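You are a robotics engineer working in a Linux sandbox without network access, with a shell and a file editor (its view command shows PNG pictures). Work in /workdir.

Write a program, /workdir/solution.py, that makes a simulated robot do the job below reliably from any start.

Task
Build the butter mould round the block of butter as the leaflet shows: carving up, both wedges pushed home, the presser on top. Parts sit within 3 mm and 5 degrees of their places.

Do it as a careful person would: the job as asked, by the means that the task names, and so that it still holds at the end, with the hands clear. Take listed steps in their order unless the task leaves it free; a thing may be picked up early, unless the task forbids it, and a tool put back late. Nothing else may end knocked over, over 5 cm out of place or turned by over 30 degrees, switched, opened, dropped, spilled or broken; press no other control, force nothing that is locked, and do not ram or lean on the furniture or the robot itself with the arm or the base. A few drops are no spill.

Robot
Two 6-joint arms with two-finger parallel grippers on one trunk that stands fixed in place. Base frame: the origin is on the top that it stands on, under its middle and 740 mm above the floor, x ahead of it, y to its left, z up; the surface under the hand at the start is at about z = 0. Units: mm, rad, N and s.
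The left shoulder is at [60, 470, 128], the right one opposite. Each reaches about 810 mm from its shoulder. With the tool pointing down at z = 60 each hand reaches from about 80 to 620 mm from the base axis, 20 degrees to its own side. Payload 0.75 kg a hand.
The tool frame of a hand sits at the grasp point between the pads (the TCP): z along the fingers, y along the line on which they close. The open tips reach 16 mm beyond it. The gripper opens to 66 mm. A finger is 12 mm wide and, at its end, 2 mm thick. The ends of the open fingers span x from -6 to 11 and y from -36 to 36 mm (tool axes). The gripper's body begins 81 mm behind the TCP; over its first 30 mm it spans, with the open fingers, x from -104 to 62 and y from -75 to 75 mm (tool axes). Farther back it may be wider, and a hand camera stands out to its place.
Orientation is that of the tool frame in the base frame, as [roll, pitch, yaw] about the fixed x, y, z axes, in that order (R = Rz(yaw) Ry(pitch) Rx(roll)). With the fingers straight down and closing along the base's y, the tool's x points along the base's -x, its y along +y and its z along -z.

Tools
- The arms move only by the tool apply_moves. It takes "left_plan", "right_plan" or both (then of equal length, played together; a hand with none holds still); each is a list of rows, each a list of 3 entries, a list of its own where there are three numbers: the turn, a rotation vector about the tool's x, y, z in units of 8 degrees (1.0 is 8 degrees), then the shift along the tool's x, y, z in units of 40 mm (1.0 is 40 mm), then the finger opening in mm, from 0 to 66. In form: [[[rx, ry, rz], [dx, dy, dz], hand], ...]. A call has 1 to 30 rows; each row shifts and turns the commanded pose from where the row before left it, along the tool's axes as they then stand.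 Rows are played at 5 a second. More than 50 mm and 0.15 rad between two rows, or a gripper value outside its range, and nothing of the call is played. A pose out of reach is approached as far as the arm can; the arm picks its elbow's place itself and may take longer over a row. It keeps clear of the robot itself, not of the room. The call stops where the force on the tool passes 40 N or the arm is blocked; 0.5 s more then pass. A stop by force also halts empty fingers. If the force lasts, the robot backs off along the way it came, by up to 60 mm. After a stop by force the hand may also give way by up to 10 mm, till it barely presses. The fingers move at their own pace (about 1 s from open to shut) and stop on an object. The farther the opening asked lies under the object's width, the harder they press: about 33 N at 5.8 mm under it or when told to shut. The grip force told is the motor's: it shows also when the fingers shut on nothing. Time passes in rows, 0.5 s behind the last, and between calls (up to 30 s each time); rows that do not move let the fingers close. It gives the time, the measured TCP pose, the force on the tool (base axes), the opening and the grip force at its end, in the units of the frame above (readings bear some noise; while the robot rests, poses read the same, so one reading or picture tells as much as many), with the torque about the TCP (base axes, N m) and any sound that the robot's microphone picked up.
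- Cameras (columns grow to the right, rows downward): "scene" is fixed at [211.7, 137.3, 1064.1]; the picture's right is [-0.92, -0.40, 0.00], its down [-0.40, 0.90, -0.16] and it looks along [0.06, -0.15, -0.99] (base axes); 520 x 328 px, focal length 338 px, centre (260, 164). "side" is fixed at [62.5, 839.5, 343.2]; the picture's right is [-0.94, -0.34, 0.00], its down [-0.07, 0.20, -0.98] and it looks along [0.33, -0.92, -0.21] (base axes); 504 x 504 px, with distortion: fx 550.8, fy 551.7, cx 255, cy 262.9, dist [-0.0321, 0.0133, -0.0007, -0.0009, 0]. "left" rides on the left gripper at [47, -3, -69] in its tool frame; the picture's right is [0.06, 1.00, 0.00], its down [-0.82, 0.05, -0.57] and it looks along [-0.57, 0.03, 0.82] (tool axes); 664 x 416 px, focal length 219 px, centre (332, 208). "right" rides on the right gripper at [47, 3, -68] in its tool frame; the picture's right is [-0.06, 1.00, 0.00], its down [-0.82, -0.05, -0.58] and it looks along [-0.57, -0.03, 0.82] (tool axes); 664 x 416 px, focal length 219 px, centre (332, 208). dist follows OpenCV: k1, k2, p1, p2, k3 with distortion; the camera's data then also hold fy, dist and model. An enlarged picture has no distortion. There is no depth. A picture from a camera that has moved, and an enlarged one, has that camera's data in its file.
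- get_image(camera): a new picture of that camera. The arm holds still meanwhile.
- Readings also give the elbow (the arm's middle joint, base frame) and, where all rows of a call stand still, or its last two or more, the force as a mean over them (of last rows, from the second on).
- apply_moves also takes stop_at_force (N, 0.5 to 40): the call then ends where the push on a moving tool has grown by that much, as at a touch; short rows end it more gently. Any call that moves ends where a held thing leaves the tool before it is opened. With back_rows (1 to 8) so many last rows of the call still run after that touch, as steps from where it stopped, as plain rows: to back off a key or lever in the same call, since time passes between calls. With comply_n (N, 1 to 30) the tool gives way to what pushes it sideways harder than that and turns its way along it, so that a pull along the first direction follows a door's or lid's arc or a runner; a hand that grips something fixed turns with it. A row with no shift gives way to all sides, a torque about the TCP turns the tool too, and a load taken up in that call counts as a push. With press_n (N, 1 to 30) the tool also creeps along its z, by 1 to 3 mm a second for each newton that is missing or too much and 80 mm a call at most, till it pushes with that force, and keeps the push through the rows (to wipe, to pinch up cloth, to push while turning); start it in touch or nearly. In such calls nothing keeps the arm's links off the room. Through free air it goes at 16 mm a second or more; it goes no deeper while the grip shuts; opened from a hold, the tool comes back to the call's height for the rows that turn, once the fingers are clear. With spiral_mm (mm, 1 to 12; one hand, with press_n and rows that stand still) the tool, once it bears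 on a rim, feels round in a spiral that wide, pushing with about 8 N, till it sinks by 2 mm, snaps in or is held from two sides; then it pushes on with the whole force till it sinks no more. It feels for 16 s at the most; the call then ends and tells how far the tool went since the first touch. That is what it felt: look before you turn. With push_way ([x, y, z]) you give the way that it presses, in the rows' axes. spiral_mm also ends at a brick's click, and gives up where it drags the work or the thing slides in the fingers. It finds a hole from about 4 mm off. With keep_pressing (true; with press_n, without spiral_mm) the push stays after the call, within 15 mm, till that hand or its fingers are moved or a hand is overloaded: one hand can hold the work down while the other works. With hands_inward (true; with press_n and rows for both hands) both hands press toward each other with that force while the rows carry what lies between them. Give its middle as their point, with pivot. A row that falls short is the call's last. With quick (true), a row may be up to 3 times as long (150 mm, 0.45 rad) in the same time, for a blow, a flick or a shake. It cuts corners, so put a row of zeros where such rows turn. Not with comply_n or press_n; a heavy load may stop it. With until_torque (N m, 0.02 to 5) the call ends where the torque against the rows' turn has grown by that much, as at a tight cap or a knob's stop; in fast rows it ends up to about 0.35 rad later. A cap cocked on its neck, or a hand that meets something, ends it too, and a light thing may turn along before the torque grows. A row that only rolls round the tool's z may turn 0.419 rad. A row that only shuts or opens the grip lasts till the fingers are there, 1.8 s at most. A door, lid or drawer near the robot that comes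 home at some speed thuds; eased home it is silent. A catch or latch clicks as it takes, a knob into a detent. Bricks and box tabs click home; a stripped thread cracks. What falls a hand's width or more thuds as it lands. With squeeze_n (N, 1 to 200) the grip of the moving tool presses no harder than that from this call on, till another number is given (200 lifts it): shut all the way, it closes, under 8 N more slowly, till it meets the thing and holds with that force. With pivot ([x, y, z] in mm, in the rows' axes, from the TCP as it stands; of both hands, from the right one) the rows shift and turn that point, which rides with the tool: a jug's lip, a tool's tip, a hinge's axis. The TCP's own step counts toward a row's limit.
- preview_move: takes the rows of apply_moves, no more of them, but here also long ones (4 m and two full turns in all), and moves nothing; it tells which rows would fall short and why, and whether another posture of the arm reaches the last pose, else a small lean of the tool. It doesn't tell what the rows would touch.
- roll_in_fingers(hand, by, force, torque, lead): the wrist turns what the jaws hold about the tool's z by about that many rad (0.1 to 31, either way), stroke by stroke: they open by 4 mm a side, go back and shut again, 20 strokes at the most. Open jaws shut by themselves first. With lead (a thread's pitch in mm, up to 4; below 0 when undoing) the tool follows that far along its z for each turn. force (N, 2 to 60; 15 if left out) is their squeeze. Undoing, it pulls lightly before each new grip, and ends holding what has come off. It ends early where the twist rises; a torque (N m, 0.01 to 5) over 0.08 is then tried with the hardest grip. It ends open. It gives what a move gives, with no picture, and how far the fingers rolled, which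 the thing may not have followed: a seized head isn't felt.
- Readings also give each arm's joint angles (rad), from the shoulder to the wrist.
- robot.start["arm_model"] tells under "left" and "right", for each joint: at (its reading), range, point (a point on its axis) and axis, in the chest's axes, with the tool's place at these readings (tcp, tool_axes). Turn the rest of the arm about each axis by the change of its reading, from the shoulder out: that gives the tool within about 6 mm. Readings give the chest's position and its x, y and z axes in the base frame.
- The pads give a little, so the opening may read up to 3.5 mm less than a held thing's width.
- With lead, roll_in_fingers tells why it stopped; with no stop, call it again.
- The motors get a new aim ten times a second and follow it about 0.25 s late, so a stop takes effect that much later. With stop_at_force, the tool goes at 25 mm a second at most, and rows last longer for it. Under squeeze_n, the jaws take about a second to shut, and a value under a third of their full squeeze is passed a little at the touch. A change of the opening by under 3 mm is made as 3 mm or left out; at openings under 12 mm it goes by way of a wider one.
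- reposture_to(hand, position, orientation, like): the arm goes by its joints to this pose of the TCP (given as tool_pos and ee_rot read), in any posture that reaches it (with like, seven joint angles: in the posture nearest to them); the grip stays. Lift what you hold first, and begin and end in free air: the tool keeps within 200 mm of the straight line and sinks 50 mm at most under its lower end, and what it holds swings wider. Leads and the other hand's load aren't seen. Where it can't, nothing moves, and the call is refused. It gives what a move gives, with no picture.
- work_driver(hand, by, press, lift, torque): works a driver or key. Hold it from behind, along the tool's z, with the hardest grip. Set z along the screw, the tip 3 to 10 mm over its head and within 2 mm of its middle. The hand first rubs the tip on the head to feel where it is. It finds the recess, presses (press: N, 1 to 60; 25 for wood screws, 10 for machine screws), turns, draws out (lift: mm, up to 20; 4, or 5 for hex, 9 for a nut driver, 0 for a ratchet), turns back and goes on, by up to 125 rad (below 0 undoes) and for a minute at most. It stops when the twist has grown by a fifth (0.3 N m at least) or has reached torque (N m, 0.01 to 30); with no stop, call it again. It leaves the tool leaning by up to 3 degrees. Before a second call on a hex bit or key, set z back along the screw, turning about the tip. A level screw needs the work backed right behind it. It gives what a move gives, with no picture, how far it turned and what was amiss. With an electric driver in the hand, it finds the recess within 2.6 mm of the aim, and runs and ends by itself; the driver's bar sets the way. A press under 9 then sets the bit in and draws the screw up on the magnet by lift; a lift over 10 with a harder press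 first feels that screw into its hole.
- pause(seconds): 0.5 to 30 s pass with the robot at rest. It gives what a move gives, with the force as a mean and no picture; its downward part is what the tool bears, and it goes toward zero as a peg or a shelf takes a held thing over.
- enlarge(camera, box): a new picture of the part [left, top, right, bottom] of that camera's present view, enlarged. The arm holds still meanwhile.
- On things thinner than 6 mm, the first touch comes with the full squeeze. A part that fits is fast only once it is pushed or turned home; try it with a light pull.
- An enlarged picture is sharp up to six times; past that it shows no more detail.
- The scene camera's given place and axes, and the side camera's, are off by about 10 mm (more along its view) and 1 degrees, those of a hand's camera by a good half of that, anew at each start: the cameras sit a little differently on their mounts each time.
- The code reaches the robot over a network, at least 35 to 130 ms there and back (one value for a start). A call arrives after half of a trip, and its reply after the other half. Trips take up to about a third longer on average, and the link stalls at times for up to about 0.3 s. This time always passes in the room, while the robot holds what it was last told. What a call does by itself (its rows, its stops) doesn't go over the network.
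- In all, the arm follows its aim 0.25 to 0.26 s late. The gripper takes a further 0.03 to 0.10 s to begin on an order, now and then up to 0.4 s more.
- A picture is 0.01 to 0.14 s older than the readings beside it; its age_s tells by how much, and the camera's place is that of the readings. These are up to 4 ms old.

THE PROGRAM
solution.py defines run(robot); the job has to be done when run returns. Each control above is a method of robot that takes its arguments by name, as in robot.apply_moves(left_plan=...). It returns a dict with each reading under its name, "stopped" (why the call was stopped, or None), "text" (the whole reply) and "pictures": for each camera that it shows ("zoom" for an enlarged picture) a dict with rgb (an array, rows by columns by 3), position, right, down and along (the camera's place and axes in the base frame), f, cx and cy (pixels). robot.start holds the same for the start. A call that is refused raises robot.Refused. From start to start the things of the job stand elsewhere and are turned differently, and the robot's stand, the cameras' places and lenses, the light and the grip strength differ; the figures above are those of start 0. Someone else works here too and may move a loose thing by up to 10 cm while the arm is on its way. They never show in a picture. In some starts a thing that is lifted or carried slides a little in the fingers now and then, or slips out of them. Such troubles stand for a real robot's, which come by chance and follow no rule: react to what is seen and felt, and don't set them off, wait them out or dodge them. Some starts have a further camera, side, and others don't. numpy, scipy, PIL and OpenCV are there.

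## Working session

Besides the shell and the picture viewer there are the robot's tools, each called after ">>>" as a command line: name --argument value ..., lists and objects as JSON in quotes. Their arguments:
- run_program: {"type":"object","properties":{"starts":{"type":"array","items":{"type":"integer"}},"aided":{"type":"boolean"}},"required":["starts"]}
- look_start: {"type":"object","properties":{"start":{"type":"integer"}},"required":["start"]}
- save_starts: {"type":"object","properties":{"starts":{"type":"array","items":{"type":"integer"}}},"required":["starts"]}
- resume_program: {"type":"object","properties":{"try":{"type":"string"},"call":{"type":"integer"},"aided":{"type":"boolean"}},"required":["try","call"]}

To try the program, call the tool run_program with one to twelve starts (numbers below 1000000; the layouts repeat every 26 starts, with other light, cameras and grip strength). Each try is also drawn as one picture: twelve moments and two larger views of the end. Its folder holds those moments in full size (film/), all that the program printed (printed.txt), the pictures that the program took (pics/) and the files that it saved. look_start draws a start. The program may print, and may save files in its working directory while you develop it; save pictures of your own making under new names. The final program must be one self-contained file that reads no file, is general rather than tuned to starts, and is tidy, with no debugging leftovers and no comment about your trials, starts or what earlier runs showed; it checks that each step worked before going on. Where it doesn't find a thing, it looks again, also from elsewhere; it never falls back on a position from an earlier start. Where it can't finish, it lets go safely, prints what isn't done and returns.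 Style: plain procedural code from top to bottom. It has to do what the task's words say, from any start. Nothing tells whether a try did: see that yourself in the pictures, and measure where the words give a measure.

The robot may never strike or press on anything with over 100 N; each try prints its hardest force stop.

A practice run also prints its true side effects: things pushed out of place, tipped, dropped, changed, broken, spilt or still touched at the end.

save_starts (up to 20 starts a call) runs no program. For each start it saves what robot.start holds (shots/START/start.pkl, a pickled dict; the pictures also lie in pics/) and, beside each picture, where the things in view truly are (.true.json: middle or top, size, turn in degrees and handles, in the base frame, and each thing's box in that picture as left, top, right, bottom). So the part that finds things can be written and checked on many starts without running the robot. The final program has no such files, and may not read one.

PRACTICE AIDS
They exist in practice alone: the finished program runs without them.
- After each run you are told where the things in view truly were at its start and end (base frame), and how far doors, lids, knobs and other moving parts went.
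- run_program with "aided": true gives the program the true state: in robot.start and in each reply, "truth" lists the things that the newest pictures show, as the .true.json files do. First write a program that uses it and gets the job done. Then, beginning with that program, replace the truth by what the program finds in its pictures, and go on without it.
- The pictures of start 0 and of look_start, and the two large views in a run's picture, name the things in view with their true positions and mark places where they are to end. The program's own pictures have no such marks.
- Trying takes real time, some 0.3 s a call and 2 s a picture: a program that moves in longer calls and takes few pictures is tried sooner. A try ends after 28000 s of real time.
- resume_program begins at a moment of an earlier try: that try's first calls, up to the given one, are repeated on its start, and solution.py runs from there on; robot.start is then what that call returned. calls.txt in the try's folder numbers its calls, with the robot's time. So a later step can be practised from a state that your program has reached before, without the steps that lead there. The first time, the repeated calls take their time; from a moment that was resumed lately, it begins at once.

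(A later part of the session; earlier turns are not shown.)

```bash
cd /workdir; ls; wc -l src/*; cat build.sh
```

```text
__pycache__
b0.jpg
b2.jpg
b3.jpg
b4.jpg
b5.jpg
build.sh
dev
m.png
m1.png
mkall.sh
mont.py
pics
res.sh
runs
shots
solution.py
src
start0
  120 src/10_base.py
  189 src/20_shapes.py
  208 src/30_vision.py
  345 src/40_motion.py
  198 src/50_look.py
  370 src/60_survey.py
  277 src/70_plan.py
  330 src/80_work.py
 2037 total
#!/bin/bash
# usage: build.sh [extra files appended]
cd /workdir; cat src/*.py "$@" > solution.py; python3 -m py_compile solution.py && wc -l solution.py
```

```bash
cd /workdir; cat src/10_base.py src/20_shapes.py
```

```text
"""Build the butter mould round the block of butter, in the leaflet's order.

Every thing is a small solid model. The cameras fit these models to the edges in their
pictures, which tells where things lie and where the hands truly are. One hand carries
a part, the other one watches, and the last millimetres are found by touch.
Units are mm and rad; a pose is a 4 x 4 matrix.
"""
import itertools

import cv2
import numpy as np
from scipy.linalg import block_diag
from scipy.spatial.transform import Rotation

inv = np.linalg.inv
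norm = np.linalg.norm
RANDOM = np.random.default_rng(0)


# ---------------------------------------------------------------- poses

def frame(axes, origin=(0, 0, 0)):
    pose = np.eye(4)
    pose[:3, :3] = axes
    pose[:3, 3] = origin
    return pose


def shift(x=0, y=0, z=0):
    return np.array([[1, 0, 0, x], [0, 1, 0, y], [0, 0, 1, z], [0, 0, 0, 1.0]])


def rot_x(angle):
    c, s = np.cos(angle), np.sin(angle)
    return np.array([[1, 0, 0, 0], [0, c, -s, 0], [0, s, c, 0], [0, 0, 0, 1]])


def rot_y(angle):
    c, s = np.cos(angle), np.sin(angle)
    return np.array([[c, 0, s, 0], [0, 1, 0, 0], [-s, 0, c, 0], [0, 0, 0, 1]])


def rot_z(angle):
    c, s = np.cos(angle), np.sin(angle)
    return np.array([[c, -s, 0, 0], [s, c, 0, 0], [0, 0, 1, 0], [0, 0, 0, 1]])


HALF_TURN = rot_z(np.pi)


def from_steps(steps):
    """The pose that a shift and a rotation vector (six numbers) lead to."""
    return frame(Rotation.from_rotvec(steps[3:]).as_matrix(), steps[:3])


def to_steps(pose):
    return np.r_[pose[:3, 3], Rotation.from_matrix(pose[:3, :3]).as_rotvec()]


def carry(pose, points):
    return points @ pose[:3, :3].T + pose[:3, 3]


def apart(a, b):
    """Distance and angle between two poses."""
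    steps = to_steps(inv(a) @ b)
    return norm(steps[:3]), norm(steps[3:])


def between(a, b, mm, rad):
    """Evenly spaced poses from a (left out) to b."""
    steps = to_steps(inv(a) @ b)
    count = int(max(norm(steps[:3]) / mm, norm(steps[3:]) / rad)) + 1
    return [a @ from_steps(steps * k / count) for k in range(1, count + 1)]


def heading(pose):
    return np.arctan2(pose[1, 0], pose[0, 0])


# ---------------------------------------------------------------- the arms' geometry

HANDS = ('left', 'right')
OTHER = {'left': 'right', 'right': 'left'}
SENSE = {'left': -1, 'right': 1}
SHOULDER = {'left': np.array([60, 470, 128.0]), 'right': np.array([60, -470, 128.0])}
UPPER_ARM, FOREARM, WRIST_TO_TOOL = np.array([60, 0, 300.0]), 300, 200
JOINT_LOW = np.array([-1.9, -1.7, 0.3, -2.6, 0.3, -3.02])
JOINT_HIGH = np.array([1.9, 1.18, 2.9, 2.6, 2.15, 3.02])


def arm_links(hand, q):
    """Elbow, wrist and tool pose for the six joint angles q."""
    sense = SENSE[hand]
    upper = rot_z(sense * q[0]) @ rot_y(q[1])
    lower = upper @ rot_y(q[2])
    elbow = SHOULDER[hand] + upper[:3, :3] @ UPPER_ARM
    wrist = elbow + FOREARM * lower[:3, 2]
    tool = lower @ rot_z(sense * q[3]) @ rot_y(q[4]) @ rot_z(sense * q[5])
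    tool[:3, 3] = wrist + WRIST_TO_TOOL * tool[:3, 2]
    return elbow, wrist, tool


def tool_at(hand, q):
    return arm_links(hand, q)[2]


def joints_for(hand, tool):
    """Joint angles for a tool pose, elbow up; None where it is out of reach."""
    sense, upper = SENSE[hand], norm(UPPER_ARM)
    x, y, z = tool[:3, 3] - WRIST_TO_TOOL * tool[:3, 2] - SHOULDER[hand]
    cos = (x * x + y * y + z * z - upper ** 2 - FOREARM ** 2) / (2 * upper * FOREARM)
    if abs(cos) > 1:
        return None
    bend, crook = np.arccos(cos), np.arctan2(UPPER_ARM[0], UPPER_ARM[2])
    lean = np.arctan2(np.hypot(x, y), z) - np.arctan2(FOREARM * np.sin(bend), upper + FOREARM * cos)
    swing = np.arctan2(y, x)
    m = (rot_z(swing) @ rot_y(lean + bend)).T @ tool
    return np.array([sense * swing, lean - crook, bend + crook, sense * np.arctan2(m[1, 2], m[0, 2]),
                     np.arccos(np.clip(m[2, 2], -1, 1)), sense * np.arctan2(m[2, 1], -m[2, 0])])


# ---------------------------------------------------------------- models of the things

COLOUR = {'table': (110, 128, 148), 'oak': (145, 112, 84), 'beech': (190, 164, 130), 'walnut': (88, 63, 52),
          'pin': (130, 100, 72), 'butter': (240, 223, 164), 'paper': (198, 184, 168), 'white': (214, 208, 203),
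          'black': (45, 45, 45), 'hole': (33, 22, 18)}


def oblong(x0, x1, y0, y1, z):
    return np.array([[x0, y0, z], [x1, y0, z], [x1, y1, z], [x0, y1, z]], float)


def loft(low, high, stuff):
    """The convex solid between two outlines: its faces, edges and enclosing ball."""
    corners = np.r_[low, high]
    middle = corners.mean(0)
    low_next, high_next = np.roll(low, -1, 0), np.roll(high, -1, 0)
    lids = [np.cross(ring[1] - ring[0], ring[2] - ring[1]) for ring in (low, high)]
    normals = np.r_[np.cross(high_next - low, high - low_next), lids]
    on_face = np.r_[low, low[:1], high[:1]]
    normals *= (np.sign(np.sum(normals * (on_face - middle), 1)) / norm(normals, axis=1))[:, None]
    edges = np.stack([np.r_[low, high, low], np.r_[low_next, high_next, high]], 1)
    return dict(normals=normals, offsets=np.sum(normals * on_face, 1), edges=edges, middle=middle,
                radius=norm(corners - middle, axis=1).max(), stuff=stuff)


def block(x0, x1, y0, y1, z0, z1, stuff):
    return loft(oblong(x0, x1, y0, y1, z0), oblong(x0, x1, y0, y1, z1), stuff)


def bevelled_foot(x, y):
    return loft(oblong(2.3 - x, x - 2.3, 2.3 - y, y - 2.3, 0), oblong(-x, x, -y, y, 4.5), 'beech')


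def turned(x, outline, stuff, sides=12):
    """A round piece standing at x, from a list of (radius, height)."""
    angle = np.arange(sides) * 2 * np.pi / sides
    rings = [np.c_[x + r * np.cos(angle), r * np.sin(angle), np.full(sides, z)] for r, z in outline]
    return [loft(low, high, stuff) for low, high in zip(rings, rings[1:])]


def rounded(x, y, height, radius, stuff):
    """A block with all its edges rounded off."""
    arc = np.radians([15, 45, 75])
    out, up = np.array([np.cos(arc), np.sin(arc)]) / np.cos(arc[0])
    rings = []
    for wide, z in zip(np.r_[out[::-1], out], np.r_[radius * (1 - up[::-1]), height - radius * (1 - up)]):
        ring = np.c_[x + radius * (wide * out - 1), y + radius * (wide * up - 1), np.full(3, z)]
        ring = np.r_[ring, ring[::-1] * (-1, 1, 1)]
        rings.append(np.r_[ring, ring * (-1, -1, 1)])
    return [loft(low, high, stuff) for low, high in zip(rings, rings[1:])]


def butter(width):
    """The butter, which is narrower while it is gripped."""
    return rounded(56, width / 2, 44, 4.2, 'butter')


def rack(x, y, height, slot):
    """A block with two dark slots in its top."""
    return [block(-x, x, -y, y, 0, height, 'walnut')] + mirrored([block(*slot, 8, height + 0.02, 'hole')], -1, -1)


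def mirrored(solids, x, y):
    """The solids together with their image under x -> x * sign, y -> y * sign."""
    signs = np.array([x, y, 1.0])
    return solids + [dict(solid, **{key: solid[key] * signs for key in ('normals', 'edges', 'middle')})
                     for solid in solids]


BED_QUARTER = [block(90.35, 105, 29.7, 42.3, 0, 18, 'oak'), block(13, 20, 44, 66, 18, 60, 'oak'),
               loft(oblong(13, 20, 44, 66, 60), oblong(15, 20, 44, 66, 64), 'oak')]
BED_HALF = mirrored(BED_QUARTER, -1, 1) + turned(35, [(4, 18), (4, 24), (2.75, 26)], 'beech') + [
    block(-105, 105, 42.3, 66, 0, 18, 'oak'), block(-90.35, 90.35, 29.7, 42.3, 0, 12, 'oak'),
    loft(oblong(-13, 13, 48, 66, 18), oblong(-13, 13, 53, 66, 60), 'oak'),
    loft(oblong(-13, 13, 53, 66, 60), oblong(-13, 13, 56, 66, 64), 'oak')]
SIDE_END = [block(70.4, 90, -6, 6, 4.5, 85, 'beech'), block(59.6, 70.4, -1, 6, 4.5, 85, 'beech')] + turned(
    80.3, [(3.5, 85), (3.5, 103), (2.25, 105)], 'pin')
WEDGE_OUTLINES = [oblong(-x, x, -y, y, z)
                  for x, y, z in ((10, 3, 0), (12, 3.23, 4), (12, 6.5, 60), (12, 6.5, 95), (10, 4.5, 97))]

# Each model has its origin in the middle of its foot, x along its length and z up.
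SOLIDS = {
    'bed': [block(-105, 105, -29.7, 29.7, 0, 18, 'oak')] + mirrored(BED_HALF, -1, -1),
    'plate': [block(-59, 59, -29, 29, 0, 15, 'beech')],
    'butter': butter(53),
    'side board': [block(-59.6, 59.6, -6, 6, 4.5, 85, 'beech'), bevelled_foot(90, 6)] + mirrored(SIDE_END, -1, 1),
    'end board': [block(-34.5, 34.5, -5, 5, 4.5, 79, 'beech'), bevelled_foot(34.5, 5)],
    'wedge': [loft(low, high, 'walnut') for low, high in zip(WEDGE_OUTLINES, WEDGE_OUTLINES[1:])],
    'tie bar': [block(-50, 50, -8, 8, 0, 15, 'walnut')]
    + mirrored(turned(36, [(4.3, 14), (4.3, 15.02)], 'hole'), -1, 1),
    'presser': [block(-58.5, 58.5, -29, 29, 0, 12, 'beech')]
    + turned(0, [(11, 12), (11, 38), (16.2, 41), (16.2, 55), (11.2, 60)], 'beech', 16),
    'leaflet': [loft(oblong(-210, 210, -96.7, -96.6, 5.5), oblong(-210, 210, 56, 56.1, 264), 'paper')],
    'slab': [block(-75, 75, -42, 42, 0, 6, 'white')],
    'long rack': rack(103.5, 45, 24, (-90.8, 90.8, 19.3, 32.7)),
    'short rack': rack(47.5, 44, 24, (-35.3, 35.3, 20.3, 31.7)),
    'wedge rack': rack(62, 23, 36, (18.2, 43.8, -5.2, 5.2)),
}

# Plain boxes round each thing, to keep clear of.
BOXES = {
    'bed': [(-105, 105, -66, 66, 0, 18), (-20, 20, 44, 66, 0, 64), (-20, 20, -66, -44, 0, 64),
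            (-39, 39, -4, 4, 0, 26)],
    'side board': [(-90, 90, -6, 6, 0, 85), (76.8, 83.8, -3.5, 3.5, 85, 105), (-83.8, -76.8, -3.5, 3.5, 85, 105)],
    'presser': [(-58.5, 58.5, -29, 29, 0, 12), (-11, 11, -11, 11, 12, 38), (-16, 16, -16, 16, 38, 60)],
    'leaflet': [(-210, 210, 21 * step - 96, 96, 0, 38 * step + 38) for step in range(7)],
}
for key, solids in SOLIDS.items():
    corners = np.concatenate([solid['edges'][:, 0] for solid in solids])
    BOXES.setdefault(key, [tuple(np.c_[corners.min(0), corners.max(0)].ravel())])

# A hand, in the tool's axes. A finger is a row of outlines, measured from its own jaw.
PAD = shift(3.5, 0, 13)
FINGER_OUTLINES = [oblong(-1.5, 8.4, -0.15, 1.45, 16), oblong(-16.55, 16.55, 4.06, 19.6, -25),
                   oblong(-27, 27, 7, 30, -58), oblong(-22, 22, 7, 30, -81)]
FINGER = [loft(FINGER_OUTLINES[1], FINGER_OUTLINES[0], 'black'),
          dict(loft(FINGER_OUTLINES[2], FINGER_OUTLINES[1], 'black'), edges=np.zeros((0, 2, 3)))]
GRIPPER_BOXES = [(-30, 25, -75, 75, -112, -81), (38, 64, -14, 14, -108, -76), (-45, 30, -32, 32, -230, -112),
                 (-108, -45, -26, 26, -162, -105)]
GRIPPER = [block(*box, 'black') for box in GRIPPER_BOXES]


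# ---------------------------------------------------------------- the picture of the world

# Each node is a thing, a hand or a camera, with its pose in its parent (None: the robot's base).
NODES = {}
NOWHERE = shift(z=-2000) @ rot_z(-np.pi / 2)


def kind(name):
    return name.rstrip(' 12')


def put(name, parent, pose, solids=None):
    if solids is None:
        solids = SOLIDS.get(kind(name), ())
    NODES[name] = dict(parent=parent, pose=pose, home=pose, origin=NOWHERE, solids=solids)


def world(name):
    if name is None:
        return np.eye(4)
    return world(NODES[name]['parent']) @ NODES[name]['pose']


def attach(name, parent, pose=None):
    """Let a node ride with another one, from where it is or from the given place in the world."""
    NODES[name].update(pose=inv(world(parent)) @ (world(name) if pose is None else pose), parent=parent)


def move_node(name, pose):
    attach(name, NODES[name]['parent'], pose)


def set_poses(poses):
    for name, pose in poses.items():
        NODES[name]['pose'] = pose


def rides_on(name, carrier):
    while name is not None and name != carrier:
        name = NODES[name]['parent']
    return name is not None


def things(carrier=None):
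    """The things on the table, or a carrier with the things that ride on it."""
    if carrier is not None:
        return [name for name in NODES if kind(name) in BOXES and rides_on(name, carrier)]
    return [name for name in NODES if kind(name) in BOXES and not any(rides_on(name, hand) for hand in HANDS)]


def corners_of(names):
    return np.concatenate([carry(world(name), np.array(list(itertools.product(box[:2], box[2:4], box[4:]))))
                           for name in names for box in BOXES[kind(name)]])


def own_middle(name):
    return np.reshape(BOXES[kind(name)][0], (3, 2)).mean(1)


def middle_of(name):
    return carry(world(name), own_middle(name))


def foot_of(name):
    return oblong(*BOXES[kind(name)][0][:4], 0)
```

```bash
cd /workdir; cat src/30_vision.py src/40_motion.py
```

```text
# ---------------------------------------------------------------- fitting the models to pictures

TABLE_TOP = 1.0
# Brightness and two colour differences, from the logarithms of red, green and blue.
TINTS = np.array([[1 / 3, 1 / 3, 1 / 3], [0.9, 0, -0.9], [-0.6, 1.2, -0.6]])
STUFFS = list(COLOUR)
LOG_COLOUR = np.log([COLOUR[stuff] for stuff in STUFFS])


def project(view, points):
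    """Pixels and depths of points of the world."""
    local = carry(inv(world(view['camera'])), points)
    return view['f'] * local[..., :2] / np.maximum(local[..., 2:], 1) + view['centre'], local[..., 2]


def rays(view, pixels):
    local = np.c_[(pixels - view['centre']) / view['f'], np.ones(len(pixels))]
    return local @ world(view['camera'])[:3, :3].T


def inside(view, pixels, border=0):
    size = np.array(view['rgb'].shape[1::-1])
    return np.all((pixels > border) & (pixels < size - border), -1)


def cast(view, pixels, names=NODES):
    """Depth, surface normal and stuff that the models show at these pixels."""
    eye, way = world(view['camera'])[:3, 3], rays(view, pixels)
    depth = (TABLE_TOP - eye[2]) / np.minimum(way[:, 2], -1e-3)
    normal = np.tile([0, 0, 1.0], (len(way), 1))
    stuff = np.full(len(way), STUFFS.index('table'))
    length = norm(way, axis=1)
    for name in names:
        pose = world(name)
        start, local = carry(inv(pose), eye), way @ pose[:3, :3]
        for solid in NODES[name]['solids']:
            to_middle = solid['middle'] - start
            near = np.flatnonzero((local @ to_middle / length) ** 2 > to_middle @ to_middle - solid['radius'] ** 2)
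            if not len(near):
                continue
            slope = local[near] @ solid['normals'].T + 1e-12
            reach = (solid['offsets'] - solid['normals'] @ start) / slope
            entries = np.where(slope < 0, reach, -1e9)
            entry = entries.max(1)
            hit = (entry < np.where(slope < 0, 1e9, reach).min(1)) & (entry > 0) & (entry < depth[near])
            depth[near[hit]] = entry[hit]
            normal[near[hit]] = solid['normals'][entries[hit].argmax(1)] @ pose[:3, :3].T
            stuff[near[hit]] = STUFFS.index(solid['stuff'])
    return depth, normal, stuff


def edge_marks(view, names, spacing=7):
    """Points on the edges of these nodes that should show, with the change of colour across them."""
    rows = []
    for number, name in enumerate(names):
        edges, pose = np.concatenate([solid['edges'] for solid in NODES[name]['solids']]), world(name)
        ends, depth = project(view, carry(pose, edges))
        length = norm(ends[:, 1] - ends[:, 0], axis=1)
        count = (np.clip(np.round(length / spacing), length > 2.5, 150) * (depth.max(1) > 15)).astype(int)
        edge = np.repeat(np.arange(len(edges)), count)
        share = (np.arange(len(edge)) - (np.cumsum(count) - count)[edge] + 0.5) / count[edge]
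        run = edges[edge, 1] - edges[edge, 0]
        point = edges[edge, 0] + run * share[:, None]
        pixel, depth = project(view, carry(pose, point))
        along = project(view, carry(pose, point + 1e-4 * run))[0] - pixel
        along /= norm(along, axis=1, keepdims=True) + 1e-12
        row = np.c_[point, pixel, -along[:, 1], along[:, 0], depth, np.full(len(edge), number)]
        rows.append(row[(depth > 15) & inside(view, pixel, 6)])
    rows = np.concatenate(rows)
    pixel, across, depth = rows[:, 3:5], rows[:, 5:7], rows[:, 7]
    probes = [pixel + step * across for step in (-0.25, 0.25, -2.5, 2.5)]
    reach, normal, stuff = [a.reshape(4, len(rows), *a.shape[1:]) for a in cast(view, np.concatenate(probes))]
    spot = rays(view, pixel) * depth[:, None]
    touches = np.array([abs(np.sum(normal[k] * (rays(view, probes[k]) * reach[k][:, None] - spot), 1)) < 0.05
                        for k in (0, 1)])
    in_sight = touches.any(0) & (touches | (reach[:2] > depth)).all(0)
    in_sight &= reach[:2].max(0) > depth * (1 - 2 / view['f']) - 0.4
    shows = (np.sum(normal[0] * normal[1], 1) < 0.8) | (stuff[0] != stuff[1])
    shows |= ~touches.all(0) & (abs(reach[0] - reach[1]) > 2)
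    shade = LOG_COLOUR[stuff] + 0.45 * np.clip(normal[..., 2:], 0, 1)
    alone = (abs(shade[2:] - shade[:2]).max(2) < np.maximum(0.6 * abs(shade[1] - shade[0]).max(1), 0.15)).all(0)
    black = stuff[:2] == STUFFS.index('black')
    change = (shade[1] - shade[0]) @ TINTS.T
    change[black.any(0), 1:] = 0
    keep = in_sight & shows & alone & ~black.all(0)
    return dict(names=names, point=rows[keep, :3], across=across[keep], node=rows[keep, 8].astype(int),
                change=change[keep], plain=(stuff[0] != stuff[1])[keep])


def marks_in_world(marks):
    poses = np.array([world(name) for name in marks['names']])[marks['node']]
    return np.einsum('nij,nj->ni', poses[:, :3, :3], marks['point']) + poses[:, :3, 3]


def edge_strength(slope, change):
    """How well a slope of the tints agrees with the expected change of colour."""
    size = norm(change, axis=-1)
    agreeing = np.sum(slope * change, -1) / (size + 1e-9)
    return np.where(size > 0.2, np.maximum(agreeing, -0.25 * agreeing), 0.7 * abs(slope[..., 0]))


def find_edges(view, marks, spread):
    """For each mark the nearest good edge of the picture, and how far it can be trusted."""
    pixel, across = project(view, marks_in_world(marks))[0], marks['across']
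    if not len(pixel):
        return pixel, np.zeros(0)
    offsets = np.arange(-int(2.5 * spread) - 4, int(2.5 * spread) + 5)
    profile = 0
    for step in range(-2, 3):
        start = pixel + step * across[:, ::-1] * (1, -1) - 0.5
        grid = (start[:, None] + offsets[:, None] * across[:, None]).astype(np.float32)
        profile += cv2.remap(view['rgb'], grid, None, cv2.INTER_LINEAR, borderMode=cv2.BORDER_REPLICATE) / 5
    level = cv2.blur(profile, (9, 1)) + 12
    slope = cv2.filter2D(profile, -1, np.array([[-0.25, -0.5, 0, 0.5, 0.25]]))
    strength = edge_strength((slope / level) @ TINTS.T, marks['change'][:, None])
    peak = np.zeros(strength.shape, bool)
    peak[:, 2:-2] = (strength[:, 2:-2] > strength[:, 1:-3]) & (strength[:, 2:-2] >= strength[:, 3:-1])
    merit = peak * strength ** 2 / (strength ** 2 + 0.07 ** 2) * np.exp(-0.5 * (offsets / (spread + 0.7)) ** 2)
    each, best = np.arange(len(pixel)), np.clip(merit.argmax(1), 2, len(offsets) - 3)
    strength = edge_strength((slope / level[each, best][:, None]) @ TINTS.T, marks['change'][:, None])
    before, top, after = (strength[each, best + k] for k in (-1, 0, 1))
    offset = offsets[best] + np.clip(0.5 * (before - after) / np.minimum(before - 2 * top + after, -1e-6), -1, 1)
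    return pixel + offset[:, None] * across, (merit.max(1) > 0) * top ** 2 / (top ** 2 + 0.07 ** 2)


def sensitivity(view, marks, free):
    """By how many pixels each mark moves across its edge as each free node shifts and turns."""
    camera, points = world(view['camera']), marks_in_world(marks)
    local = carry(inv(camera), points)
    pull = np.c_[marks['across'], -np.sum(marks['across'] * local[:, :2], 1) / local[:, 2]]
    pull = pull * view['f'] / local[:, 2:] @ camera[:3, :3].T
    columns = []
    for name in free:
        sign = np.array([rides_on(seen, name) for seen in marks['names']], float) - rides_on(view['camera'], name)
        pose = world(name)
        own = pull @ pose[:3, :3]
        columns.append(sign[marks['node'], None] * np.c_[own, np.cross(carry(inv(pose), points), own)])
    return np.hstack(columns)


def fit(sights, free, spreads=(6, 4, 2.5, 1.5, 1), expected=None):
    """Move the free nodes till the models lie on the pictures' edges.

    sights lists (view, names of the nodes to fit in it); free gives each node's leeway round its
    expected pose, as six standard deviations or as a covariance. Returns, for each name, the share of its
    edges found; a missing edge counts less where it has the same stuff on both sides.
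    """
    expected = {name: NODES[name]['pose'] for name in free} | (expected or {})
    stiffness = inv(block_diag(*[each if np.ndim(each) == 2 else np.diag(each) ** 2 for each in free.values()]))
    for spread in spreads:
        found = []
        for view, names in sights:
            marks = view['marks'] = edge_marks(view, names)
            found.append((view, marks) + find_edges(view, marks, spread))
        for narrowing in (0.8, 0.55, 0.35):
            strain = np.concatenate([to_steps(inv(expected[name]) @ NODES[name]['pose']) for name in free])
            matrix, drive = stiffness.copy(), -stiffness @ strain
            for view, marks, edge, trust in found:
                miss = np.sum((edge - project(view, marks_in_world(marks))[0]) * marks['across'], 1)
                weight = trust / (1 + (miss / max(0.7, spread * narrowing)) ** 2) ** 2 / (1 + 0.3 * spread) ** 2
                slopes = sensitivity(view, marks, free)
                matrix += slopes.T * weight @ slopes
                drive += slopes.T * weight @ miss
                marks['good'] = (abs(miss) < 1.2) & (trust > 0.25)
            for name, steps in zip(free, np.linalg.solve(matrix, drive).reshape(-1, 6)):
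                NODES[name]['pose'] = NODES[name]['pose'] @ from_steps(steps)
    tally = {}
    for view, marks, _, _ in found:
        counts = np.c_[marks['good'], np.where(marks['good'] | marks['plain'], 1, 0.4)]
        view['share'] = counts[:, 0].sum() / (counts[:, 1].sum() + 5)
        for number, name in enumerate(marks['names']):
            for key in (name, 'all'):
                tally[key] = tally.get(key, (0, 5)) + counts[marks['node'] == number].sum(0)
    return {name: good / count for name, (good, count) in tally.items()}


def steps_grid(**ranges):
    """All combinations of small motions; each axis is given as (extent, spacing)."""
    axes = []
    for axis in ('x', 'y', 'z', 'rx', 'ry', 'rz'):
        extent, spacing = ranges.get(axis, (0, 1))
        axes.append(np.arange(-round(extent / spacing), round(extent / spacing) + 1) * spacing)
    return np.stack(np.meshgrid(*axes), -1).reshape(-1, 6).astype(float)


def best_motion(sights, pivot, steps, blur_mm):
    """Of the given motions about the pivot, the one that best lays the models on the edges."""
    score, turns = np.zeros(len(steps)), Rotation.from_rotvec(steps[:, 3:]).as_matrix()
    for view, names in sights:
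        marks = edge_marks(view, names, 10)
        if not len(marks['node']):
            continue
        some = RANDOM.permutation(len(marks['node']))[:200]
        points, across = marks_in_world(marks)[some], marks['across'][some].astype(np.float32)
        blur = np.clip(blur_mm * view['f'] / np.median(project(view, points)[1]), 1, 12)
        tints = (np.log(cv2.GaussianBlur(view['rgb'], (0, 0), blur) + 12) @ TINTS.T).astype(np.float32)
        slopes = [cv2.Sobel(tints, -1, dx, 1 - dx, scale=0.3 * blur) for dx in (1, 0)]
        local = carry(inv(pivot), points)
        for some_steps in np.array_split(np.arange(len(steps)), len(steps) // 2000 + 1):
            tried = local @ turns[some_steps].transpose(0, 2, 1) + steps[some_steps, None, :3]
            pixel = (project(view, carry(pivot, tried))[0] - 0.5).astype(np.float32)
            right, down = (cv2.remap(slope, pixel, None, cv2.INTER_NEAREST) for slope in slopes)
            strength = edge_strength(right * across[:, :1] + down * across[:, 1:], marks['change'][some])
            strength = np.maximum(strength - norm(right * across[:, 1:] - down * across[:, :1], axis=-1), 0)
            score[some_steps] += np.sum(strength / (strength + 0.25), 1)
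    return pivot @ from_steps(steps[np.argmax(score - 1e-6 * norm(steps, axis=1))]) @ inv(pivot)


# ---------------------------------------------------------------- moving an arm

# q: the joints as read. aim: where the last order would leave them in free air. side: the way each joint
# last moved. errors: what the six readings and the shoulder's place are off by, and spread: the covariance
# of that. bias: how the true tool pose is turned and shifted beyond that, where the hand now is.
ARM = {hand: dict(side=np.zeros(6), opening=66, load=None, errors=np.zeros(9), bias=np.eye(4),
                  spread=np.diag([0.015, 0.02, 0.02, 0.04, 0.04, 0.04, 5, 5, 1]) ** 2) for hand in HANDS}
LINK = {}
# The parts that may lie any way up; and those that have to be looked for, with the pose last known.
FALLEN, LOST = set(), {}
# How far a hand may be from where even a well known arm puts it.
HAND_LEEWAY = np.array([2.5, 2.5, 2.5, 0.012, 0.012, 0.012])


class Trouble(Exception):
    """A step did not work."""


def model_pose(hand, q, errors):
    return shift(*errors[6:]) @ tool_at(hand, q + errors[:6])


def true_pose(hand, q):
    tool, bias = model_pose(hand, q, ARM[hand]['errors']), ARM[hand]['bias']
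    return frame(bias[:3, :3] @ tool[:3, :3], tool[:3, 3] + bias[:3, 3])


def reach(hand, tool):
    """Joint readings at which the hand truly has this pose, or None."""
    bias, errors = ARM[hand]['bias'], ARM[hand]['errors']
    q = joints_for(hand, frame(bias[:3, :3].T @ tool[:3, :3], tool[:3, 3] - bias[:3, 3] - errors[6:]))
    if q is None or np.any(q - errors[:6] < JOINT_LOW) or np.any(q - errors[:6] > JOINT_HIGH):
        return None
    return q - errors[:6]


def hand_doubt(hand):
    """How each error of the arm moves the hand where it now is, and the covariance of the hand's pose."""
    arm = ARM[hand]
    back = inv(model_pose(hand, arm['q'], arm['errors']))
    slopes = np.transpose([to_steps(back @ model_pose(hand, arm['q'], arm['errors'] + step)) * 1e4
                           for step in np.eye(9) / 1e4])
    return slopes, slopes @ arm['spread'] @ slopes.T + np.diag(HAND_LEEWAY ** 2)


def learn(hand, lasting):
    """Take over the hand's pose as the cameras saw it: for this place, or also as a lesson on the arm's errors."""
    arm, seen = ARM[hand], world(hand)
    if lasting:
        slopes, doubt = hand_doubt(hand)
        gain = arm['spread'] @ slopes.T @ inv(doubt)
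        arm['errors'] = arm['errors'] + gain @ to_steps(inv(model_pose(hand, arm['q'], arm['errors'])) @ seen)
        arm['spread'] = arm['spread'] - gain @ slopes @ arm['spread']
    tool = model_pose(hand, arm['q'], arm['errors'])
    arm['bias'] = frame(seen[:3, :3] @ tool[:3, :3].T, seen[:3, 3] - tool[:3, 3])


def note(reply):
    """Take over the readings of a reply."""
    for hand in HANDS:
        if hand + '_tool_pos' in reply:
            arm = ARM[hand]
            arm['q'], arm['gap'] = np.delete(reply[hand + '_joint angles'], 2), reply[hand + '_finger_gap']
            arm['force'] = np.array(reply[hand + '_wrist_force'])
            put(hand, None, true_pose(hand, arm['q']), GRIPPER)
            put(hand + ' finger 1', hand, shift(y=arm['gap'] / 2), FINGER)
            put(hand + ' finger 2', hand, shift(y=-arm['gap'] / 2), mirrored(FINGER, 1, -1)[len(FINGER):])


def order_for(hand, q, side):
    """The pose to command so that the joints come to rest at q, allowing for sag and friction."""
    upper, lower = np.sin(q[1] + 0.2), np.sin(q[1] + q[2])
    sag = np.array([0, 18 * upper + 12 * lower, 9.5 * lower, 0, 0, 0])
    play = np.array([3.6, 2.8, 2, 2.8, 2.3, 5]) + 0.4 * abs(sag)
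    return tool_at(hand, q + (side * play - sag) / 1000)


def lose(part):
    LOST[part] = world(part)
    attach(part, None, NOWHERE)


def holds(hand):
    return -4.5 < ARM[hand]['gap'] - ARM[hand]['grasp']['width'] < 2.5


def drive(hand, path, pace=1.0, **options):
    """Take the arm through a list of joint angles. Returns why it was stopped, or None."""
    arm = ARM[hand]
    orders = [order_for(hand, arm['aim'], arm['side'])]
    for q in path:
        moves = ((q - arm['aim']) * arm['side'] > 0) | (abs(q - arm['aim']) > 0.002)
        arm['side'] = np.where(moves, np.sign(q - arm['aim']), arm['side'])
        arm['aim'] = np.where(moves, q, arm['aim'])
        orders += between(orders[-1], order_for(hand, arm['aim'], arm['side']), 48 * pace, 0.145 * pace)
    rows = []
    for before, after in zip(orders, orders[1:] + orders[-1:]):
        steps = to_steps(inv(before) @ after)
        rows.append([(steps[3:] / np.radians(8)).tolist(), (steps[:3] / 40).tolist(), arm['opening']])
    for some in np.array_split(np.arange(len(rows)), len(rows) // 30 + 1):
        reply = LINK['robot'].apply_moves(**{hand + '_plan': [rows[k] for k in some]}, **options)
        note(reply)
        stopped = reply['stopped'] or next((key for key in reply if 'out of reach' in key), None)
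        empty = [each for each in HANDS if ARM[each]['load']
                 and (not holds(each) or each == hand and 'left the tool' in str(stopped))]
        if stopped or empty:
            arm.update(aim=arm['q'], side=np.zeros(6))
        for each in empty:
            part, ARM[each]['load'] = ARM[each]['load'], None
            lose(part)
            raise Trouble(f'the {kind(part)} slipped out of the {each} hand')
        if stopped:
            return stopped
    return None


def straight(hand, start, goal, mm=8):
    """Joint angles along the straight way between two tool poses, or None if it leaves the reach."""
    path = [reach(hand, tool) for tool in between(start, goal, mm, mm / 200)]
    if any(q is None for q in path) or abs(np.diff(path + path[-1:], axis=0)).max() > 0.5:
        return None
    return path


def aimed(hand):
    """The true pose that the hand is heading for."""
    return true_pose(hand, ARM[hand]['aim'])


def push_to(hand, goal, mm=8, **options):
    """Aim the hand at a pose along a straight line, even if something holds it back."""
    path = straight(hand, aimed(hand), goal, mm)
    if path is None:
        raise Trouble(f'the {hand} hand cannot reach that far')
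    return drive(hand, path, **options)


def miss_of(hand, goal):
    """Points that matter, in the tool's axes: the foot of its load, or the jaws. And how far they are off."""
    points = oblong(-8, 8, -30, 30, 13)
    if ARM[hand]['load']:
        points = carry(inv(world(hand)) @ world(ARM[hand]['load']), foot_of(ARM[hand]['load']))
    return points, carry(world(hand), points) - carry(goal, points)


def allow_for(hand, points, miss):
    """Put a miss down to errors of the joints, so that the next move makes up for it. Each joint that
    moves brings in a small error of its own, so as few of them are used as will do."""
    q = ARM[hand]['q']
    moved = [carry(true_pose(hand, q + step), points) - carry(true_pose(hand, q), points) for step in np.eye(6) / 1e3]
    slopes, miss = (np.array(moved) * (1, 1, 0.5)).reshape(6, -1).T * 1e3, (miss * (1, 1, 0.5)).ravel()
    options = []
    for used in itertools.product((0, 1), repeat=6):
        some = slopes * used
        error = np.linalg.solve(some.T @ some + 4e3 * np.eye(6), some.T @ miss)
        options.append((norm(miss - some @ error) ** 2 + norm(0.002 * some) ** 2 + 4e3 * error @ error, error))
    error = min(options, key=lambda option: option[0])[1]
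    ARM[hand]['aim'] = ARM[hand]['aim'] + 0.85 * error
    return error.any()


def go_to(hand, goal, mm=12, within=1.5):
    """Bring the hand to a pose through free air, in a straight line, and correct what it falls short."""
    for tries_left in range(5, -1, -1):
        stopped = push_to(hand, goal, mm)
        points, miss = miss_of(hand, goal)
        if stopped or norm(miss.mean(0)) > 9:
            raise Trouble(f'the {hand} hand met something')
        if norm(miss * (1, 1, 0.5), axis=1).max() < within or not tries_left or not allow_for(hand, points, miss):
            return


def set_fingers(hand, opening, **options):
    ARM[hand]['opening'] = float(opening)
    drive(hand, [], **options)


# ---------------------------------------------------------------- keeping clear

def box_points(box, spacing):
    """Points over the surface of a box."""
    axes = [np.linspace(low, high, int((high - low) / spacing) + 2) for low, high in np.reshape(box, (3, 2))]
    points = np.stack(np.meshgrid(*axes), -1).reshape(-1, 3)
    return points[np.any((points == points.min(0)) | (points == points.max(0)), 1)]


def finger_points():
    rings = np.concatenate([np.linspace(low, high, count, endpoint=False) for low, high, count
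                            in zip(FINGER_OUTLINES, FINGER_OUTLINES[1:], (7, 3, 2))])
    return np.r_[rings, (rings + np.roll(rings, 1, 1)) / 2].reshape(-1, 3)


FINGER_POINTS = finger_points()
BODY_POINTS = np.concatenate([box_points(box, 35) for box in GRIPPER_BOXES])
# The robot's own post, the far end of its working space, and the round feet of its arms.
FIXED_BOXES = [(np.eye(4), box) for box in ((-50, 50, -50, 50, 0, 40), (-25, 25, -25, 25, 0, 1100),
                                            (770, 900, -1500, 1500, 0, 500))]
FIXED_BOXES += [(shift(*SHOULDER[hand][:2]) @ rot_z(turn), box) for hand in HANDS
                for turn in np.radians(range(0, 180, 30)) for box in ((-112, 112, -30, 30, 0, 87), (-58, 58, -15, 15, 0, 160))]


def jaw_points(opening):
    finger = FINGER_POINTS + (0, opening / 2, 0)
    return np.r_[finger, finger * (1, -1, 1)]


def hand_points(opening):
    return np.r_[jaw_points(opening)[::2], BODY_POINTS]


def thing_points(name, pose):
    return carry(pose, np.concatenate([box_points(box, 15) for box in BOXES[kind(name)]]))


def hand_boxes(tool, opening):
    boxes = list(GRIPPER_BOXES)
    for points in np.split(FINGER_POINTS[:len(FINGER_POINTS) // 2], 4):
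        low, high = points.min(0) + (0, opening / 2, -6), points.max(0) + (2, opening / 2 + 2, 0)
        boxes += [(low[0], high[0], y0, y1, low[2], high[2]) for y0, y1 in ((low[1], high[1]), (-high[1], -low[1]))]
    return [(tool, box) for box in boxes]


def arm_boxes(hand, q):
    elbow, wrist, _ = arm_links(hand, q)
    boxes = []
    for start, end in ((SHOULDER[hand], elbow), (elbow, wrist)):
        way = end - start
        pose = shift(*start) @ rot_z(np.arctan2(way[1], way[0])) @ rot_y(np.arctan2(norm(way[:2]), way[2]))
        boxes.append((pose, (-45, 45, -50, 50, -30, norm(way) + 35)))
    return boxes


def thing_boxes(names):
    return [(world(name), box) for name in names for box in BOXES[kind(name)]]


def surroundings(hand, leave_out=(), other_arm=True):
    """All that this hand has to keep clear of, as (pose, box)."""
    boxes = list(FIXED_BOXES)
    names = things()
    if other_arm:
        other = OTHER[hand]
        boxes += arm_boxes(other, ARM[other]['q']) + hand_boxes(world(other), ARM[other]['gap'])
        names += things(other)
    return boxes + thing_boxes(name for name in names if name not in leave_out)


def distance_to(boxes, points):
    """For each row of points, the least distance to the boxes."""
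    least = np.full(len(points), 1e3)
    middle = points.mean(1)
    radius = norm(points - middle[:, None], axis=2).max()
    for pose, box in boxes:
        low, high = np.array(box[::2]), np.array(box[1::2])
        centre, half = carry(pose, (low + high) / 2), (high - low) / 2
        near = norm(np.maximum(abs((middle - centre) @ pose[:3, :3]) - half, 0), axis=1) < radius + 60
        if near.any():
            out = abs((points[near] - centre) @ pose[:3, :3]) - half
            distance = np.sqrt(np.sum(np.maximum(out, 0) ** 2, 2)) + np.minimum(out.max(2), 0)
            least[near] = np.minimum(least[near], distance.min(1))
    return least


def clearance(hand, path, points, boxes, table=True):
    """For each posture, the room left round the arm and round these points of its tool."""
    outline = np.array([carry(true_pose(hand, q), points) for q in path])
    limbs = np.array([np.linspace(*arm_links(hand, q)[:2], 7) for q in path])
    room = np.minimum(distance_to(boxes, outline), distance_to(boxes, limbs) - 45)
    return np.minimum(room, outline[..., 2].min(1)) if table else room


def joint_line(start, goal, step=0.03):
    count = int(np.max(abs(goal - start) * (1, 1, 0.8, 0.5, 0.6, 0.3)) / step) + 1
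    return list(np.linspace(start, goal, count + 1)[1:])


def find_route(hand, goal):
    """Postures that lead from here to the goal with room to spare, or None."""
    arm = ARM[hand]
    points = hand_points(arm['gap'])
    if arm['load']:
        points = np.r_[points, thing_points(arm['load'], inv(world(hand)) @ world(arm['load']))]
    boxes, start = surroundings(hand), arm['q']
    ends = np.array([start, goal])
    room_at_ends = np.minimum(clearance(hand, ends, points, boxes), 25) - 2

    def is_free(a, b):
        """The wanted room is 25 mm, less only near the two ends."""
        line = np.array(joint_line(a, b))
        wanted = np.minimum((room_at_ends + 45 * norm(line[:, None] - ends, axis=2)).min(1), 25)
        return all(np.all(clearance(hand, line[k::4], points, boxes) > wanted[k::4])
                   for k in range(min(4, len(line))))

    trees = [[[start]], [[goal]]]
    for attempt in range(400):
        grown, other = trees[attempt % 2], trees[1 - attempt % 2]
        way = grown[0]
        if attempt:
            if attempt < 7 or RANDOM.random() < 0.5:
                way = grown[-1 if attempt < 7 else RANDOM.integers(len(grown))]
                rise = (0, 0, 45) if attempt < 7 else RANDOM.normal((0, 0, 35), 30)
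                step = reach(hand, shift(*rise) @ true_pose(hand, way[-1]))
            else:
                target = start + (goal - start) * RANDOM.random()
                target += RANDOM.normal((0, -0.3, 0, 0, 0, 0), (0.3, 0.35, 0.35, 0.15, 0.35, 0.4))
                target = np.clip(target, JOINT_LOW, JOINT_HIGH)
                way = min(grown, key=lambda branch: norm(branch[-1] - target))
                step = way[-1] + (target - way[-1]) * min(1, RANDOM.uniform(0.1, 0.7) / norm(target - way[-1]))
            if step is None or not is_free(way[-1], step):
                continue
            way = way + [step]
            grown.append(way)
        rest = min(other, key=lambda branch: norm(branch[-1] - way[-1]))
        if is_free(way[-1], rest[-1]):
            stops = (way + rest[::-1])[::-1 if attempt % 2 else 1]
            route = [stops.pop(0)]
            while stops:
                far = next((k for k in range(len(stops) - 1, 0, -1) if is_free(route[-1], stops[k])), 0)
                route.append(stops[far])
                stops = stops[far + 1:]
            return route
    return None


def travel(hand, goal):
    """Take the arm to a posture, round whatever is in the way. Where a row falls short, the way is planned anew."""
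    ARM[hand]['bias'] = np.eye(4)
    for _ in range(3):
        route = find_route(hand, goal)
        if route is None:
            raise Trouble(f'no clear way for the {hand} hand')
        path = []
        for start, end in zip(route, route[1:]):
            count = len(joint_line(start, end, 0.04 if ARM[hand]['load'] else 0.055)) + 2
            share = np.arange(1, count + 1) / count
            path += list(start + np.outer(share - 0.1 * np.sin(2 * np.pi * share), end - start))
        stopped = drive(hand, path)
        ARM[hand]['aim'] = ARM[hand]['q']
        if not stopped:
            return
        if 'out of reach' not in stopped:
            break
    raise Trouble(f'the {hand} hand met something')
```

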